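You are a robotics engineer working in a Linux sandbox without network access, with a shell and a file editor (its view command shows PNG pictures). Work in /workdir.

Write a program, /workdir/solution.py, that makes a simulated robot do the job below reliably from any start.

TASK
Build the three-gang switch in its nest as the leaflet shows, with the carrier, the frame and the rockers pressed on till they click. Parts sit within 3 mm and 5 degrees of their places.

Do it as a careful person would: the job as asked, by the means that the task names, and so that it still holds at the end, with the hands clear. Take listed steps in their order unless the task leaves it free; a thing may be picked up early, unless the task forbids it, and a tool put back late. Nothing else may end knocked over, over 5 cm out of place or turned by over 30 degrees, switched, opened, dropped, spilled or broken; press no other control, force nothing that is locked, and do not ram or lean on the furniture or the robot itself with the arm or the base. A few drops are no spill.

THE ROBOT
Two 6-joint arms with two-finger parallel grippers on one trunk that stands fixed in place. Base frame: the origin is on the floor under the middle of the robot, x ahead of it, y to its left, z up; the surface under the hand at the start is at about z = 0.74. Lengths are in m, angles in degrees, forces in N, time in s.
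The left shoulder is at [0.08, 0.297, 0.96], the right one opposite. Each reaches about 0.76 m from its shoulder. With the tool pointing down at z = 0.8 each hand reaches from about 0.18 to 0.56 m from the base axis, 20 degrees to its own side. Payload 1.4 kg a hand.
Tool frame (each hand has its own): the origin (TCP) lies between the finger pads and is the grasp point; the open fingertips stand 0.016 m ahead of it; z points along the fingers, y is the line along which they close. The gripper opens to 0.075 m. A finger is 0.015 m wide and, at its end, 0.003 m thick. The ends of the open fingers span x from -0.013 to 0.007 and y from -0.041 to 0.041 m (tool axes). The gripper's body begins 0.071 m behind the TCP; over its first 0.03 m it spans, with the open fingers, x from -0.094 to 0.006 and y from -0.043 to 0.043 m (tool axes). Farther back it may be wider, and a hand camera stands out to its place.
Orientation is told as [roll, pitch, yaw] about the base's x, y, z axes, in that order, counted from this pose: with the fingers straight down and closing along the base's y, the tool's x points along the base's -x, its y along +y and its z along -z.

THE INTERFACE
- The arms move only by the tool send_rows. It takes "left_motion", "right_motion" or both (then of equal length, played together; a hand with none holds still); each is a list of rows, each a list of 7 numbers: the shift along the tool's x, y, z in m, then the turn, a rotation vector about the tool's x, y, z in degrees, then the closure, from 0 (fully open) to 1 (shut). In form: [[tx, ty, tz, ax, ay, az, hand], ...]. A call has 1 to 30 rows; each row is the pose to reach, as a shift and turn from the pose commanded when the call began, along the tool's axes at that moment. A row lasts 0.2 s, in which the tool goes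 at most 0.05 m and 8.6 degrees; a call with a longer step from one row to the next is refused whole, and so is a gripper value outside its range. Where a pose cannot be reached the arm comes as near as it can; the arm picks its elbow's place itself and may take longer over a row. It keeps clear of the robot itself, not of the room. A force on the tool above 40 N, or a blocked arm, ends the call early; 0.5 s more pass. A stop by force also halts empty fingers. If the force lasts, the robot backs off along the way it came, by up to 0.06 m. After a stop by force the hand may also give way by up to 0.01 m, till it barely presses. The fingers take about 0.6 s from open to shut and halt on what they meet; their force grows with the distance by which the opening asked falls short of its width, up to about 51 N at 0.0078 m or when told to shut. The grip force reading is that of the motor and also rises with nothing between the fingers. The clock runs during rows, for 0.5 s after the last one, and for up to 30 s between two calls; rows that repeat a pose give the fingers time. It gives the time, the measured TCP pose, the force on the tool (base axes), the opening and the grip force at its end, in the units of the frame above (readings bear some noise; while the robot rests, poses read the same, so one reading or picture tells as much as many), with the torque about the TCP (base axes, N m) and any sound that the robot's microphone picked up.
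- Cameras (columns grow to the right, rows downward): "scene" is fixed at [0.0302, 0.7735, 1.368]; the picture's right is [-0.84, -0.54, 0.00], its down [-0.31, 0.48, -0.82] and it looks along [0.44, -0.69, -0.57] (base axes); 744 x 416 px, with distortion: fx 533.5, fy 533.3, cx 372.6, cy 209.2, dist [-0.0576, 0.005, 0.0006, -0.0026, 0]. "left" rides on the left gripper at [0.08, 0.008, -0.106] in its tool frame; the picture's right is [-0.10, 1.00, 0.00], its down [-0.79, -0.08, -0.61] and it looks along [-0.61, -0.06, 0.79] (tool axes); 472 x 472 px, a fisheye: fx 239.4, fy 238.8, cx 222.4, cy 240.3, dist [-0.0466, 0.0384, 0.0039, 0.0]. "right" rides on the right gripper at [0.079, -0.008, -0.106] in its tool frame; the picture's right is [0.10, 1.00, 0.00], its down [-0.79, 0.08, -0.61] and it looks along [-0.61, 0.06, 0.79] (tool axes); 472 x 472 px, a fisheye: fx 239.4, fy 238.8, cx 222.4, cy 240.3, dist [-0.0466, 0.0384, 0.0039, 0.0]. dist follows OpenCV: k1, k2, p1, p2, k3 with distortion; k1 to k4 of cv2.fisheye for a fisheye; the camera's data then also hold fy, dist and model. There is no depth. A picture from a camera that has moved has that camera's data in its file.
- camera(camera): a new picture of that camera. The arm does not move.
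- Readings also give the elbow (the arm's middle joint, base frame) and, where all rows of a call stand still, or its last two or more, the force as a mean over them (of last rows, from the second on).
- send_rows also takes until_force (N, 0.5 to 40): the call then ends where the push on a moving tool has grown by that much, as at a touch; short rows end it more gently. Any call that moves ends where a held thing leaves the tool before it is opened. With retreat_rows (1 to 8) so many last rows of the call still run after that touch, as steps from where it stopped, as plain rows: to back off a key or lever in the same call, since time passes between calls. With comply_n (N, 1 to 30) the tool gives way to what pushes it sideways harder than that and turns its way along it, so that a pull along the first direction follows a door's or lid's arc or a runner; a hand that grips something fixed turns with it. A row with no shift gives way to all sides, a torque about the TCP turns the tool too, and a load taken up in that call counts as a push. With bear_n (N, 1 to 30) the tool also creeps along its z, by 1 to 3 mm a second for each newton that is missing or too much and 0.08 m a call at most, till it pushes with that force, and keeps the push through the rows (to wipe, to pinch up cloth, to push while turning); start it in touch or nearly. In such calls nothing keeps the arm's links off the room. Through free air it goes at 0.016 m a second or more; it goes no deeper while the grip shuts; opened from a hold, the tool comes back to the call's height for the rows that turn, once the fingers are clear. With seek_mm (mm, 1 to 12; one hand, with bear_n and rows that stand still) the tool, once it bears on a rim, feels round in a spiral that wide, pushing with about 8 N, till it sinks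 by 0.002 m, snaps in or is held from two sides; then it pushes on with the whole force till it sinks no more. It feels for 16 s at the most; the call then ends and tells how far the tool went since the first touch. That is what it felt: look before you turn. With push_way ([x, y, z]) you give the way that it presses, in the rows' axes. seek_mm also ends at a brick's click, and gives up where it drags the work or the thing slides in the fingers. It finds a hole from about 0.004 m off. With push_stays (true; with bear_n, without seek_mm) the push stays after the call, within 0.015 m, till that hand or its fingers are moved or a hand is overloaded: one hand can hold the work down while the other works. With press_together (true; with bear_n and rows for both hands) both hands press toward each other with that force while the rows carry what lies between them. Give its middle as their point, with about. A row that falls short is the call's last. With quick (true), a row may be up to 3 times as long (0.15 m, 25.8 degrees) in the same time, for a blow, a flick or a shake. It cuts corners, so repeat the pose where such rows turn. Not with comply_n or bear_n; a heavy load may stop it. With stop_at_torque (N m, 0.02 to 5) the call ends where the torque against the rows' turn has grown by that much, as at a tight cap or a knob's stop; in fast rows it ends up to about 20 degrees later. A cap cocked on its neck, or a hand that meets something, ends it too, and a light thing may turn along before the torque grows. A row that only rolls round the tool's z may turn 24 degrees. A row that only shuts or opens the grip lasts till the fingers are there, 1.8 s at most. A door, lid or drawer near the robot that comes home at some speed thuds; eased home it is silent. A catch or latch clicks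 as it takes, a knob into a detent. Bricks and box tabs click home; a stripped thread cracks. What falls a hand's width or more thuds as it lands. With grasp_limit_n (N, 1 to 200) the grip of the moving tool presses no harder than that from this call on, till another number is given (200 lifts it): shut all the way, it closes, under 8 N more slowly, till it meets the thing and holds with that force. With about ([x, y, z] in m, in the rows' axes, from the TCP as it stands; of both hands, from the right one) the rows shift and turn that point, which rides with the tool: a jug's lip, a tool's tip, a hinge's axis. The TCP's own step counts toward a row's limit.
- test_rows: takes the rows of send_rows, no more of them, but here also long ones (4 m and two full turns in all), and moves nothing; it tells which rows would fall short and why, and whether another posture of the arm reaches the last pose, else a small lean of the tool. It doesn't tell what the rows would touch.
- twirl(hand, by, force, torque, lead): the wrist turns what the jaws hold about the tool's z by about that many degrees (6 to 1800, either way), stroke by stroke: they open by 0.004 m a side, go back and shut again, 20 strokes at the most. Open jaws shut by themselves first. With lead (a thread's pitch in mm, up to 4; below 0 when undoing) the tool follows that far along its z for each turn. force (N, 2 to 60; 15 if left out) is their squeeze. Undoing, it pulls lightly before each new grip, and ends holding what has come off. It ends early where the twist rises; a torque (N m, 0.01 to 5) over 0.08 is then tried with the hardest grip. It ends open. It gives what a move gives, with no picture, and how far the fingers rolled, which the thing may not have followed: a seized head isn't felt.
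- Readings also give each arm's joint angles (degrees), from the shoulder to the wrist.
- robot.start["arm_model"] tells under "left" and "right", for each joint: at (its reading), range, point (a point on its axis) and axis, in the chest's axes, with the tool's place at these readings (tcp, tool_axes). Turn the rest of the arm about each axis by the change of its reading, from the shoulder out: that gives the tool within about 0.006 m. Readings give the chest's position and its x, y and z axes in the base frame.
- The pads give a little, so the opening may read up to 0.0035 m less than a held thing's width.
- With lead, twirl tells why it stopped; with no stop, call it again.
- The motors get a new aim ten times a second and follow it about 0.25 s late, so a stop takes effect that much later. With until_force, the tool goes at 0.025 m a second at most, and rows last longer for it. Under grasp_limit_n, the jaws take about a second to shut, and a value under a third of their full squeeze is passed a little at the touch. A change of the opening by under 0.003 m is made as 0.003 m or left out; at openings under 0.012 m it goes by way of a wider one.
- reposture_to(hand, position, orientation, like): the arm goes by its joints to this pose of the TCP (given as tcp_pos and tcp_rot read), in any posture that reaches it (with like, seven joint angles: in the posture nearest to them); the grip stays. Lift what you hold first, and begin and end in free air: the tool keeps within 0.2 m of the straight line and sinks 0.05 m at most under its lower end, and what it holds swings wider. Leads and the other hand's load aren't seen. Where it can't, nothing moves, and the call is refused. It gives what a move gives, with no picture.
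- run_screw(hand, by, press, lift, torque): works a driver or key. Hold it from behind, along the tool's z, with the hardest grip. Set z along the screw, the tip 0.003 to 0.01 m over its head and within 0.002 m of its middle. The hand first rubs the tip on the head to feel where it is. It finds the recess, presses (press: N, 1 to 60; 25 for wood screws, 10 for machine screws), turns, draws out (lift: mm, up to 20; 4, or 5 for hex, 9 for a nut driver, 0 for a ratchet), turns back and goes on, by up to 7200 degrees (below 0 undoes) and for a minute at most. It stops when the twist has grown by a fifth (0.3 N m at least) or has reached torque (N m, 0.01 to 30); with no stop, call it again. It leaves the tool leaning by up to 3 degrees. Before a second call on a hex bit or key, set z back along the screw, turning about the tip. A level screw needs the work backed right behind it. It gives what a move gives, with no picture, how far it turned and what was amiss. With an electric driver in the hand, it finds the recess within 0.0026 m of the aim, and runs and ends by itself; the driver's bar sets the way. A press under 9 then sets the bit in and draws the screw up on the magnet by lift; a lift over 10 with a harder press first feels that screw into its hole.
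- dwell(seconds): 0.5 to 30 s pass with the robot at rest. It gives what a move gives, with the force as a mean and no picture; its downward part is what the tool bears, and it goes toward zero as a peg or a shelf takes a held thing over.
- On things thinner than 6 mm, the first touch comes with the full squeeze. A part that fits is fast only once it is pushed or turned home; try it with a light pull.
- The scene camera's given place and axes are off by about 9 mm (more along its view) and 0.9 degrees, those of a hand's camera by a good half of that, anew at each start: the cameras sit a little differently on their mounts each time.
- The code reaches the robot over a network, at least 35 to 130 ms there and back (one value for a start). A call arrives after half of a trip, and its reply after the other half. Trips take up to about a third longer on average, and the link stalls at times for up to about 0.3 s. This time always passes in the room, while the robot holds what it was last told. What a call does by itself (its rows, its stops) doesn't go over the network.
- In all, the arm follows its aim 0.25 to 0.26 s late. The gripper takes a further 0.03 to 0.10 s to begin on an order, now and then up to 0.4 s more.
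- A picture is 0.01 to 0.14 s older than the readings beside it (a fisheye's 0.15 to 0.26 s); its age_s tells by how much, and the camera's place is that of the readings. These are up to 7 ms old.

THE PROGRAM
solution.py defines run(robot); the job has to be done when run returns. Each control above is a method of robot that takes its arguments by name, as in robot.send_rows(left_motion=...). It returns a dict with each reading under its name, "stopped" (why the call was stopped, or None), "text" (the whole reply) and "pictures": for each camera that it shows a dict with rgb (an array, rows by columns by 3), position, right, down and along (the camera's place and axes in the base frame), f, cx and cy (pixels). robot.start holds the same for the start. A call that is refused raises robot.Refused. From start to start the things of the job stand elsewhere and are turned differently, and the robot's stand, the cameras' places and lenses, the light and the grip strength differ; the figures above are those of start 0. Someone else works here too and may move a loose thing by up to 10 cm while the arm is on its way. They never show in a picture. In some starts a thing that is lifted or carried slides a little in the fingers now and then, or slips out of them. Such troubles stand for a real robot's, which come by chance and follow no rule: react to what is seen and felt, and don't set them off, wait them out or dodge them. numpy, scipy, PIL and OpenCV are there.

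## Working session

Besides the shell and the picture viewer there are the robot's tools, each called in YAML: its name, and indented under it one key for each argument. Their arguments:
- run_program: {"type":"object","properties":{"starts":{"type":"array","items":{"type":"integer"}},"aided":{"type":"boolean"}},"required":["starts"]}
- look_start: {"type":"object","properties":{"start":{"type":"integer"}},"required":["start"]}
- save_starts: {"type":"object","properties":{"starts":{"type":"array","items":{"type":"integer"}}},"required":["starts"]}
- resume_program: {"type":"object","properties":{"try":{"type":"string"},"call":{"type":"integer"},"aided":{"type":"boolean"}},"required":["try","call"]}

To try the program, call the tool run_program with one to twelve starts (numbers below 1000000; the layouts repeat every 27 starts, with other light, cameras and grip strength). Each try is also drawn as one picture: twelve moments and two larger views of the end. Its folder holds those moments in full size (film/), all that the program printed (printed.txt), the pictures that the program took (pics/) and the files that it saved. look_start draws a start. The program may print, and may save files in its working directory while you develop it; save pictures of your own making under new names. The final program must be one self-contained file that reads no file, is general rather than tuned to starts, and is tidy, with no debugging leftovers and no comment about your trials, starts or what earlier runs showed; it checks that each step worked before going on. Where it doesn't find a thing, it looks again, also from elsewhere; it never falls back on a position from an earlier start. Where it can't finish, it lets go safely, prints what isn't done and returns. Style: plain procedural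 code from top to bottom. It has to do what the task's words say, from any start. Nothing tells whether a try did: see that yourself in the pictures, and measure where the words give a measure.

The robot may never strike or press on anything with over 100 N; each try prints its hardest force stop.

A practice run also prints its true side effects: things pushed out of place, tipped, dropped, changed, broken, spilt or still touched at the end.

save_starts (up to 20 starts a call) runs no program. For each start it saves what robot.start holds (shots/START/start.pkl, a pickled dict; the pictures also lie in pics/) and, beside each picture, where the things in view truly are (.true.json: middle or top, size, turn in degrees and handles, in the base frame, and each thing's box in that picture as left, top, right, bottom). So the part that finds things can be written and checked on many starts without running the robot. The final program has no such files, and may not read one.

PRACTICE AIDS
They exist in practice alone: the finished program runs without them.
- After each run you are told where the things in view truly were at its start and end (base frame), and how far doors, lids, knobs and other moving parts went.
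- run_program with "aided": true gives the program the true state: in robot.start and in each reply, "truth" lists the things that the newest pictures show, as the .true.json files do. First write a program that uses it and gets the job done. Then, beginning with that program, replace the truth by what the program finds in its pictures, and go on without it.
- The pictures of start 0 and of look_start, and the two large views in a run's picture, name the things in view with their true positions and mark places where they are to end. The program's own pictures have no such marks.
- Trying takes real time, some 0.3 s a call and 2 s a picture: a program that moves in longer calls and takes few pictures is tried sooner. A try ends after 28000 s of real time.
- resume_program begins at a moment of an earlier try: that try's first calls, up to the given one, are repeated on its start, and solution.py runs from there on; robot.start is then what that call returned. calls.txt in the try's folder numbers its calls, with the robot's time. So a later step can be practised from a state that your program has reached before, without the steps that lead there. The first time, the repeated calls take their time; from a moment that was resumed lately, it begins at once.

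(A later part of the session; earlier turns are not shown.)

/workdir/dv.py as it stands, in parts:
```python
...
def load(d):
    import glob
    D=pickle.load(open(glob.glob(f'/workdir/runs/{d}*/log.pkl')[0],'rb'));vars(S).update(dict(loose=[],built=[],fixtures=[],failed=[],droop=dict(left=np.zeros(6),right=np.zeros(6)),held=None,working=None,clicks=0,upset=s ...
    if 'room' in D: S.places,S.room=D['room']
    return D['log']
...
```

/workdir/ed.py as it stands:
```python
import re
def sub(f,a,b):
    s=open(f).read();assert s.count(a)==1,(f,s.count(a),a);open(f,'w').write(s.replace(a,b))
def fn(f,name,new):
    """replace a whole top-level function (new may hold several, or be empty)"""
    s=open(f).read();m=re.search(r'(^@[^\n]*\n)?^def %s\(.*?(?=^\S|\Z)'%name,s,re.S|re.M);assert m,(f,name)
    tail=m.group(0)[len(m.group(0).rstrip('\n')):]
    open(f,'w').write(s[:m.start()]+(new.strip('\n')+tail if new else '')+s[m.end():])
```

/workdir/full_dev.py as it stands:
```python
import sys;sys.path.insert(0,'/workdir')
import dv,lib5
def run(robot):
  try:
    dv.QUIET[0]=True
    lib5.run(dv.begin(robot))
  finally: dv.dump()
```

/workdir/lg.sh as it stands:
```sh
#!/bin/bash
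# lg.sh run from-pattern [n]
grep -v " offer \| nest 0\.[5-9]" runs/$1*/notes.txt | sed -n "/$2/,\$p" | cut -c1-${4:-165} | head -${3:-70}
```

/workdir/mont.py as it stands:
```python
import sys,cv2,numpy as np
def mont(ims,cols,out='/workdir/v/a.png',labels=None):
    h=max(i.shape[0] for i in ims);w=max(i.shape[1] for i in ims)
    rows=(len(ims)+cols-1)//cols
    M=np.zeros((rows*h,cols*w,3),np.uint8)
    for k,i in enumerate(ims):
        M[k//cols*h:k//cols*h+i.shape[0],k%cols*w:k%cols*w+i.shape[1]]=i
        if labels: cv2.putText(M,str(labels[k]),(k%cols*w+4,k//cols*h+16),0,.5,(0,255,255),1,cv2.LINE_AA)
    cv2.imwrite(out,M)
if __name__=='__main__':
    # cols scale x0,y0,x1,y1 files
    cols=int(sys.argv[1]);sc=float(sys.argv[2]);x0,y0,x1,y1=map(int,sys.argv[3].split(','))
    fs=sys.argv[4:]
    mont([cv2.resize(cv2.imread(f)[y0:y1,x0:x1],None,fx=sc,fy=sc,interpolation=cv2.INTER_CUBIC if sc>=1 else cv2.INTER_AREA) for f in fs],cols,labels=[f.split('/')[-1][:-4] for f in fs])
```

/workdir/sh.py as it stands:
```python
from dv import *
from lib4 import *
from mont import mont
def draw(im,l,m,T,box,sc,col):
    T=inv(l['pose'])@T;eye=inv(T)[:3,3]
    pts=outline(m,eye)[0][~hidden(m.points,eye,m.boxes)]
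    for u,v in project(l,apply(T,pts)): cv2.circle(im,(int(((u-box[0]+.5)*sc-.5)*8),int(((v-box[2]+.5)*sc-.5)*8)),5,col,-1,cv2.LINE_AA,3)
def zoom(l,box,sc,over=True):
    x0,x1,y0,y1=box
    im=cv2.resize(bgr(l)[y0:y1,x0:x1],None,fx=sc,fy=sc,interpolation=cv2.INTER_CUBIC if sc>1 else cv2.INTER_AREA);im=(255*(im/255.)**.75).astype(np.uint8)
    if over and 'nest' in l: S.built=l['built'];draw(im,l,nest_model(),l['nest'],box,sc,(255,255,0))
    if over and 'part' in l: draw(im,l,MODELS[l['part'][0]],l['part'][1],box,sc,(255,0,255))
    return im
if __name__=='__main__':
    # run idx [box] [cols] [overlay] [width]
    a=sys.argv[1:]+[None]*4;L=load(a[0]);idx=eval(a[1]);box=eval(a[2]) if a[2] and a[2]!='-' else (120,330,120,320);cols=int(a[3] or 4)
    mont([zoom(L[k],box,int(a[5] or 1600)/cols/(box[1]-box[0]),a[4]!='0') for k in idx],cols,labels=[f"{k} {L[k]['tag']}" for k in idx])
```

```bash
cd /workdir; for s in 83 85 86; do ./lg.sh 036_start$s "done lamp" 40 130| sed -n '2,/done carrier/p'; done;  ./lg.sh 036_start83 "done toggle1" 100 130
```

```text
333/105 close carrier 0.91 [0.546, 0.41] up 1.0 [0.001, 0.001, 0.0]
333/105 PLAN carrier 0 2.3 l sk0 way 180 tilt 18 tip [0.0, 0.0, 10.5] 
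336/106 pre 0.93 [0.4 1.3 -0.8|-0.0 -0.2 -0.0]
340/106 off [-0.9, 0.2, -0.9] jump [0.1, 0.4, 0.0] w -1.1
341/107 shut 0.88 [0.3 -0.1 0.1|-0.0 -0.1 0.1]
== held carrier0 call 342 t 840
344/108 held 0.84 0.87 0.87 [-0.1 0.1 0.2|-0.0 -0.2 -0.0] 
344/108 miss [0.7 0.9 12.7|0.2 -1.3 0.1]
347/109 miss [0.7 0.5 1.9|-0.2 0.1 -0.1]
348/109 press 8 [6.0, -3.0, 6.0] [1.5 -0.8 0.9|0.2 0.5 0.1] 
349/109 press 12 [4.0, -3.0, 11.0] [2.2 -1.3 1.9|0.3 0.5 0.1] 
350/109 press 16 [-3.0, 2.0, 13.0] [2.9 -1.9 3.1|0.5 0.5 0.1] 
351/109 REPLY heard: snap
351/109 press 20 [3.0, -2.0, 17.0] [2.6 -2.0 5.0|0.5 0.7 0.0] heard: snap
358/111 after [0.86, 0.86, 0.87, 0.3, 0.31, 0.18, 0.17] warm 0.00 [-0.3 -0.4 0.6|0.3 0.1 0.1]
358/111 RESULT carrier 0 0.6 1
== done carrier0 call 358 t 874
455/143 close carrier 0.91 [0.557, 0.292] up 1.0 [0.0, -0.002, 0.0]
455/143 PLAN carrier 0 2.5 l sk0 way 0 tilt 21 tip [0.0, 0.0, 10.5] 
458/144 pre 0.92 [-1.2 4.3 -0.5|0.3 -0.1 0.2]
464/144 off [-0.4, -0.0, 0.4] jump [0.6, -0.1, 0.0] w -1.1
465/145 shut 0.87 [0.2 -0.1 0.3|-0.3 -0.1 -0.0]
== held carrier0 call 466 t 1165
469/146 held 0.85 0.79 0.86 [0.0 -0.0 0.1|-0.1 -0.4 -0.0] 
469/146 miss [-3.4 -2.4 9.7|0.0 3.3 0.2]
472/147 miss [-0.4 -1.0 1.0|0.1 -1.3 -0.2]
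473/147 press 8 [4.0, -3.0, 5.0] [3.0 -0.5 1.2|0.3 0.9 -0.2] 
474/147 press 12 [4.0, -2.0, 10.0] [4.0 -1.1 2.2|0.2 1.0 -0.1] 
475/147 press 16 [-4.0, 1.0, 13.0] [4.9 -1.9 3.1|0.4 1.2 -0.1] 
476/147 press 20 [-2.0, 0.0, 16.0] [5.7 -2.5 4.0|0.5 1.5 -0.3] 
477/147 REPLY heard: snap
477/147 press 24 [-2.0, 1.0, 20.0] [6.4 -3.4 5.2|0.6 1.5 -0.3] heard: snap
484/149 after [0.82, 0.82, 0.82, 0.26, 0.25, 0.16, 0.21] warm 0.00 [-0.0 -0.5 0.6|0.2 0.0 -0.0]
484/149 RESULT carrier 0 0.6 1
== done carrier0 call 484 t 1204
300/99 close carrier 0.90 [0.613, 0.395] up 1.0 [-0.002, -0.0, -0.0]
300/99 PLAN carrier 0 2.5 l sk0 way 0 tilt 21 tip [0.0, 0.0, 10.5] 
302/100 pre 0.91 [-1.8 -0.7 -1.7|0.3 0.0 0.1]
308/100 off [0.1, -0.2, -0.1] jump [-0.1, -0.0, -0.0] w -0.9
309/101 shut 0.86 [-1.4 -0.0 -0.5|-0.0 -0.2 0.0]
== held carrier0 call 310 t 737
313/102 held 0.86 0.83 0.84 [-0.1 -0.1 0.1|0.0 -0.2 0.0] 
313/102 miss [-1.7 -1.3 14.2|-0.0 1.6 0.2]
316/103 miss [-0.0 -1.3 2.2|-0.4 -0.9 -0.2]
318/104 miss [0.1 -0.6 3.1|-0.9 -1.7 -0.5]
320/105 miss [0.4 0.0 1.7|-0.6 -0.1 -0.0]
321/105 press 8 [-2.0, 1.0, 7.0] [0.3 -2.2 1.0|0.6 0.4 -0.2] 
322/105 press 12 [-3.0, 1.0, 10.0] [1.0 -2.7 1.9|0.6 0.5 -0.1] 
323/105 press 16 [-3.0, 0.0, 14.0] [1.5 -3.3 2.8|0.6 0.5 -0.0] 
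324/105 press 20 [-3.0, 0.0, 17.0] [1.8 -4.0 3.7|0.8 0.6 -0.1] 
325/105 REPLY heard: snap
325/105 press 24 [-2.0, -1.0, 22.0] [2.2 -4.7 5.0|1.0 0.8 -0.1] heard: snap
332/107 after [0.8, 0.8, 0.8, 0.35, 0.26, 0.16, 0.17] warm 0.00 [-0.4 0.3 0.7|0.0 0.0 -0.2]
332/107 RESULT carrier 0 0.7 1
== done carrier0 call 332 t 785
== done toggle1 call 456 t 1127
459/141 close frame 0.80 [0.356, -0.239] up 1.0 [-0.003, 0.0, -0.0]
459/141 PLAN frame 0 5.6 r sk0 way 180 tilt 24 tip [0.0, 0.0, 6.0] 
462/142 pre 0.82 [-2.9 -0.7 -0.6|0.2 -0.5 -0.3]
467/142 off [-1.6, 0.0, -0.2] jump [0.5, 0.9, 0.2] w -0.9
468/143 shut 0.75 [2.4 -0.0 -0.6|0.1 -0.4 0.3]
== held frame0 call 469 t 1168
472/144 held 0.69 0.68 0.71 [0.0 0.1 0.1|-0.0 -0.2 -0.0] 
472/144 miss [1.0 -0.5 20.2|0.1 -0.0 0.2]
475/145 miss [0.2 0.2 1.1|-0.4 -0.9 -0.3]
476/145 press 8 [-1.0, -2.0, 5.0] [0.7 1.0 0.4|-0.4 0.2 0.3] 
477/145 press 12 [-5.0, -3.0, 11.0] [2.0 1.4 1.5|-0.6 0.2 0.3] 
478/145 press 16 [-4.0, -3.0, 12.0] [2.5 3.0 2.5|-0.9 0.2 0.3] 
479/145 REPLY heard: snap
479/145 press 20 [3.0, 2.0, 17.0] [2.9 2.8 4.6|-1.0 0.0 0.4] heard: snap
486/147 after [0.72, 0.66, 0.59, 0.32, 0.31, 0.17, 0.17] warm 0.84 [0.1 -0.0 1.1|0.0 0.0 0.1]
486/147 RESULT frame 0 1.1 1
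== done frame0 call 486 t 1207
488/148 close rocker 0.84 [0.62, -0.324] up 1.0 [0.014, -0.001, 0.001]
488/148 PLAN rocker 0 4.4 r sk0 way 0 tilt 33 tip [4.1, 0.0, 7.5] 
490/149 pre 0.86 [-11.9 8.3 -3.7|-0.0 -0.0 -0.4]
495/149 off [-0.6, 0.5, 0.1] jump [1.2, 0.2, 0.1] w -1.1
496/150 shut 0.79 [0.0 -0.0 0.8|0.0 -0.1 -0.0]
== held rocker0 call 497 t 1237
500/151 held 0.81 0.75 0.76 [-0.9 0.2 1.5|0.0 -0.2 -0.0] 
500/151 miss [-3.9 3.2 6.7|1.6 1.0 -0.1]
503/152 miss [-0.7 -0.4 1.6|-0.7 0.5 -0.5]
504/152 press 8 [4.0, 2.0, 8.0] [1.3 1.0 0.7|-0.1 0.2 0.3] 
505/152 press 12 [-5.0, -3.0, 9.0] [4.2 1.4 1.5|-0.4 0.2 0.5] 
506/152 press 16 [-3.0, -3.0, 14.0] [4.6 2.6 2.8|-0.9 0.4 0.6] 
507/152 press 20 [2.0, 0.0, 18.0] [5.4 3.3 3.8|-1.1 0.4 0.8] 
508/152 REPLY heard: snap
508/152 press 24 [-2.0, -1.0, 21.0] [6.9 4.1 5.5|-1.3 0.2 0.9] heard: snap
515/154 after [0.75, 0.73, 0.62, 0.35, 0.24, 0.19, 0.19] warm 0.02 [0.3 0.2 1.0|0.1 0.7 0.0]
515/154 RESULT rocker 0 1.0 1
== done rocker0 call 515 t 1275
517/155 close rocker 0.91 [0.424, -0.124] up 1.0 [0.001, -0.001, -0.0]
517/155 PLAN rocker 2 3.1 r sk0 way 0 tilt 21 tip [0.0, 0.0, 6.0] 
520/156 pre 0.91 [0.1 1.3 -0.6|-0.1 -0.0 -0.9]
526/156 off [0.6, -0.5, 1.0] jump [0.0, 0.2, 0.1] w -0.7
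527/157 shut 0.86 [0.9 -0.0 0.2|0.0 0.0 -0.1]
== held rocker2 call 528 t 1308
531/158 held 0.85 0.83 0.84 [-0.9 0.1 1.4|0.0 -0.8 -0.0] 
531/158 miss [-1.3 1.2 13.7|0.9 1.0 0.2]
534/159 miss [-0.8 0.0 2.6|0.4 0.8 0.1]
535/159 press 8 [-3.0, -2.0, 7.0] [2.4 0.1 -0.2|-0.1 0.0 0.1] 
536/159 press 12 [-0.0, 0.0, 9.0] [1.5 1.2 0.9|-0.5 -0.4 0.0] 
537/159 press 16 [-3.0, -2.0, 14.0] [2.4 1.9 2.2|-0.8 -0.3 0.2] 
538/159 REPLY heard: snap
538/159 press 20 [-3.0, -1.0, 16.0] [3.3 2.5 4.1|-1.0 -0.1 0.3] heard: snap
545/161 after [0.75, 0.73, 0.6, 0.43, 0.36, 0.22, 0.22] warm 0.06 [-0.1 0.0 0.7|-0.4 0.4 0.8]
545/161 RESULT rocker 2 0.7 1
== done rocker2 call 545 t 1344
547/162 close rocker 0.88 [0.376, 0.054] up 1.0 [0.001, 0.002, 0.0]
547/162 PLAN rocker 1 2.8 l sk0 way 0 tilt 18 tip [0.0, 0.0, 6.0] 
551/163 pre 0.89 [-1.0 -1.9 -0.3|0.1 -0.1 0.1]
560/163 off [1.2, 0.1, 1.7] jump [0.1, -0.0, -0.0] w -0.7
561/164 shut 0.85 [0.7 0.1 -0.4|-0.1 -0.2 0.1]
== held rocker1 call 562 t 1390
565/165 held 0.85 0.86 0.90 [-0.1 -0.0 0.3|-0.0 -0.7 0.1] 
565/165 miss [-0.3 0.7 16.5|-0.2 0.1 -0.0]
568/166 miss [0.5 3.7 5.9|0.8 -0.1 0.6]
570/167 miss [-0.3 -0.6 1.6|0.5 -0.1 -0.1]
571/167 press 8 [1.0, -0.0, 7.0] [-0.2 1.6 0.4|-0.5 -0.4 0.3] 
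572/167 press 12 [-4.0, 2.0, 9.0] [-0.2 0.9 1.7|-0.2 -0.2 0.3] 
573/167 REPLY heard: snap
573/167 press 16 [-1.0, 1.0, 13.0] [0.2 1.5 3.5|0.1 -0.3 0.2] heard: snap
580/169 after [0.71, 0.71, 0.56, 0.54, 0.3, 0.25, 0.3] warm 0.02 [0.1 0.0 0.3|-0.2 -0.0 -0.6]
580/169 RESULT rocker 1 0.3 1
== done rocker1 call 580 t 1433
```

```bash
cd /workdir; python - <<'E'
import json,glob
seen=set()
for f in glob.glob('shots/0/pics/*.true.json'):
    d=json.load(open(f));d=d if isinstance(d,list) else d.get('things',d)
    for t in d:
        if t['name'] not in seen: seen.add(t['name']);print({k:v for k,v in t.items() if k!='box'})
E
python sh.py 036_start83 "[143,146,147,153,154,169]" "(100,350,50,300)" 3 0 1800
```

```text
{'name': 'common bar', 'centre': [0.653, 0.076, 0.749], 'size': [0.072, 0.009, 0.018], 'yaw': 15.0, 'tilt': 0, 'foot_top_z': [0.74, 0.758]}
{'name': 'neon lamp block', 'centre': [0.644, 0.028, 0.749], 'size': [0.008, 0.014, 0.018], 'yaw': 40.0, 'tilt': 0, 'foot_top_z': [0.74, 0.758]}
{'name': 'screw terminal', 'centre': [0.6, 0.144, 0.749], 'size': [0.014, 0.01, 0.018], 'yaw': -125.0, 'tilt': 0, 'foot_top_z': [0.74, 0.758]}
{'name': 'seesaw contact', 'centre': [0.326, 0.359, 0.749], 'size': [0.012, 0.021, 0.018], 'yaw': -108.0, 'tilt': 0, 'foot_top_z': [0.74, 0.758]}
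{'name': 'plunger toggle', 'centre': [0.542, -0.225, 0.753], 'size': [0.024, 0.02, 0.026], 'yaw': -173.0, 'tilt': 0, 'foot_top_z': [0.74, 0.766]}
{'name': 'toggle carrier', 'centre': [0.367, 0.029, 0.749], 'size': [0.109, 0.057, 0.018], 'yaw': -115.0, 'tilt': 0, 'foot_top_z': [0.74, 0.758]}
{'name': 'gold frame', 'centre': [0.41, -0.134, 0.744], 'size': [0.118, 0.072, 0.009], 'yaw': 74.0, 'tilt': 0, 'foot_top_z': [0.74, 0.749]}
{'name': 'white rocker', 'centre': [0.677, -0.05, 0.746], 'size': [0.029, 0.044, 0.012], 'yaw': -100.0, 'tilt': 0, 'foot_top_z': [0.74, 0.752]}
{'name': 'frame rest', 'centre': [0.508, -0.32, 0.747], 'size': [0.076, 0.116, 0.014], 'yaw': -90.0, 'tilt': 0, 'foot_top_z': [0.74, 0.754]}
```

View /workdir/v/a.png

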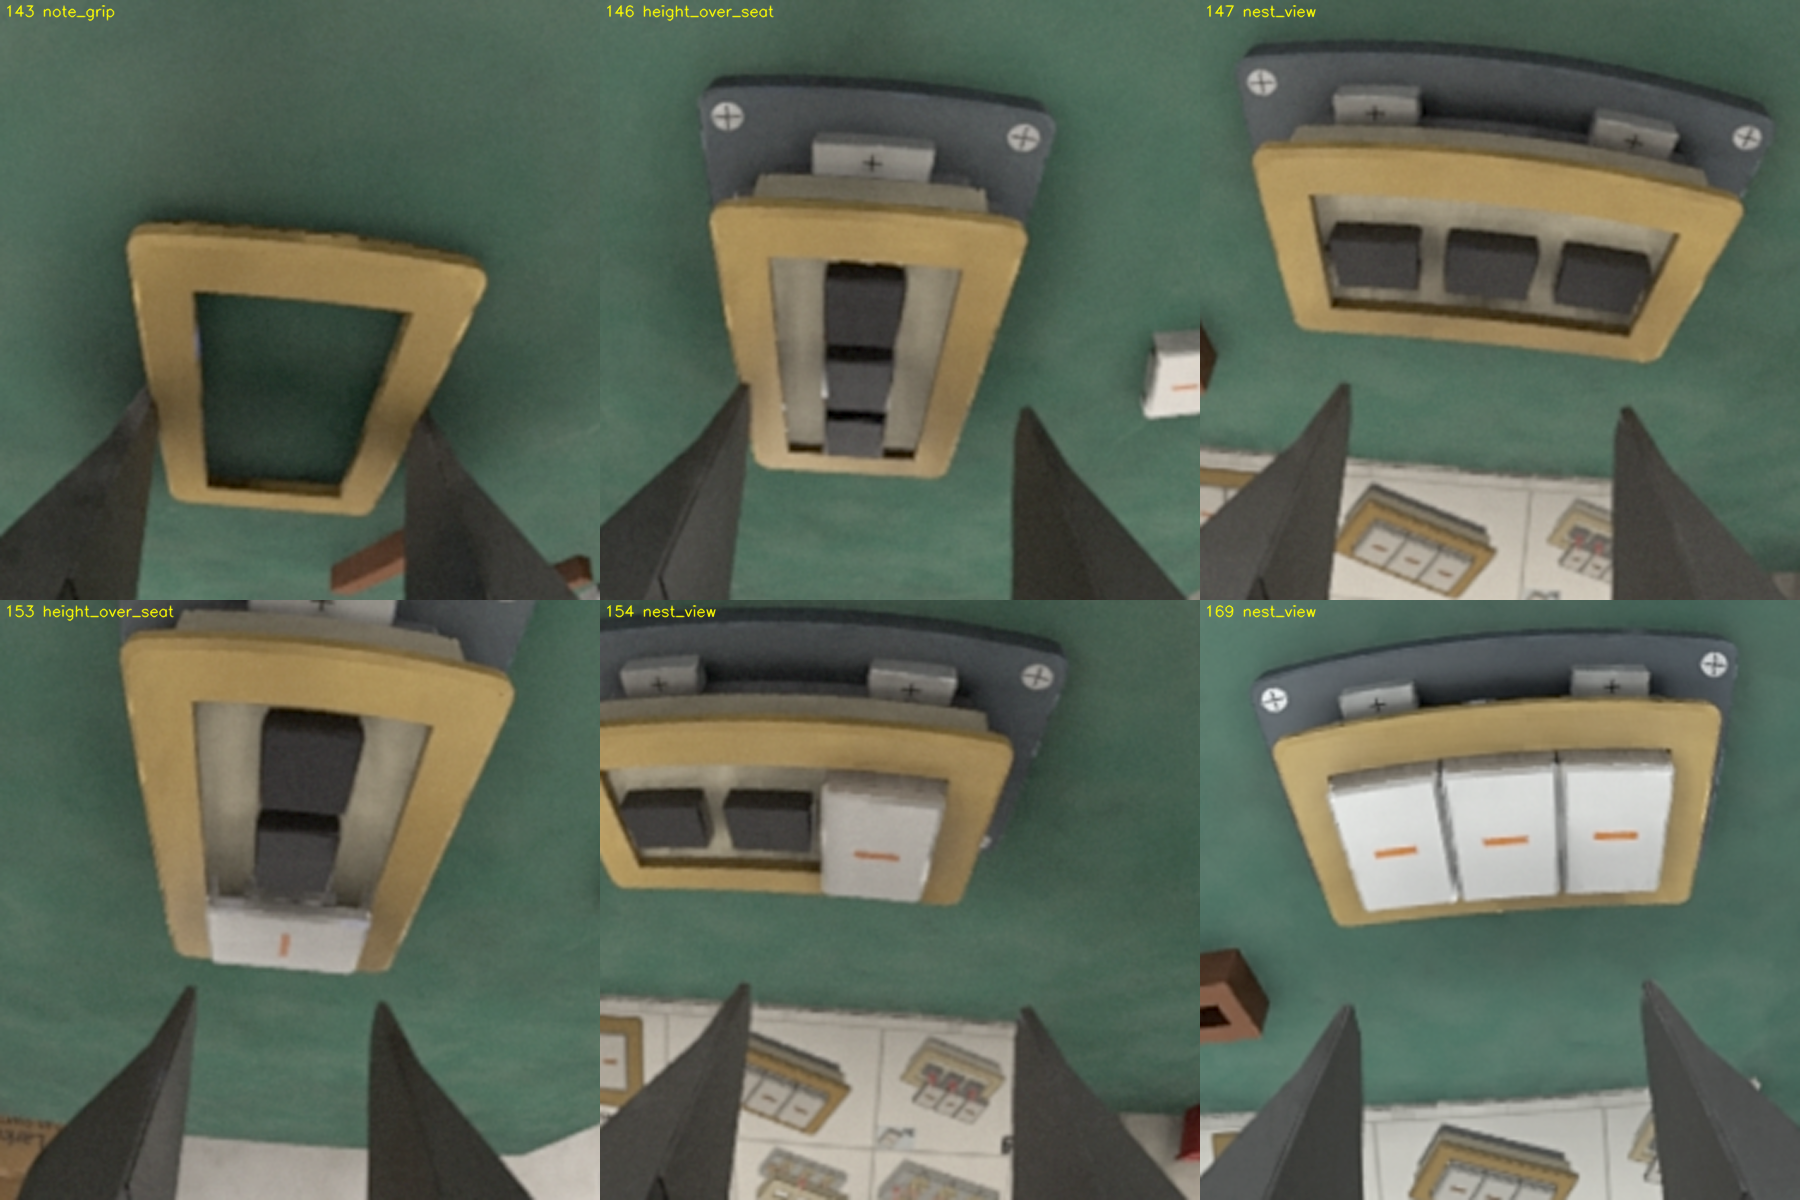

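```bash
cd /workdir; ls; wc -l lib*.py full_dev.py dv.py ed.py
```

```text
__pycache__
an1.py
an2.py
an3.py
cam.py
dev.py
dimfit.pkl
dims.py
dims2.py
dims3.py
dimviews.pkl
dv.py
e1.py
e2.py
e3.py
ed.py
edge.py
ex2.py
ex3.py
exp.py
fing.py
full_dev.py
head.py
kin.py
kinba.py
lay.py
lg.sh
lib0.py
lib1.py
lib2.py
lib3.py
lib3_old.py
lib4.py
lib4_old.py
lib5.py
mont.py
nest27.pkl
nestba.py
o1.txt
o2.txt
pics
runs
sh.py
shots
show.py
solution.py
start0
sv56.pkl
sv57.pkl
sv58.pkl
sv61.pkl
sv64.pkl
sv65.pkl
sv68.pkl
sv72.pkl
sv74.pkl
sv77.pkl
t1.py
t10.py
t11.py
t12.py
t13.py
t14.py
t15.py
t16.py
t17.py
t18.py
t19.py
t2.py
t20.py
t21.py
t22.py
t23.py
t24.py
t25.py
t26.py
t27.py
t28.py
t29.py
t3.py
t4.py
t5.py
t6.py
t7.py
t8.py
t9.py
v
   549 lib0.py
   218 lib1.py
   371 lib2.py
   278 lib3.py
    52 lib3_old.py
   367 lib4.py
   216 lib4_old.py
    92 lib5.py
     7 full_dev.py
    68 dv.py
     8 ed.py
  2226 total
```

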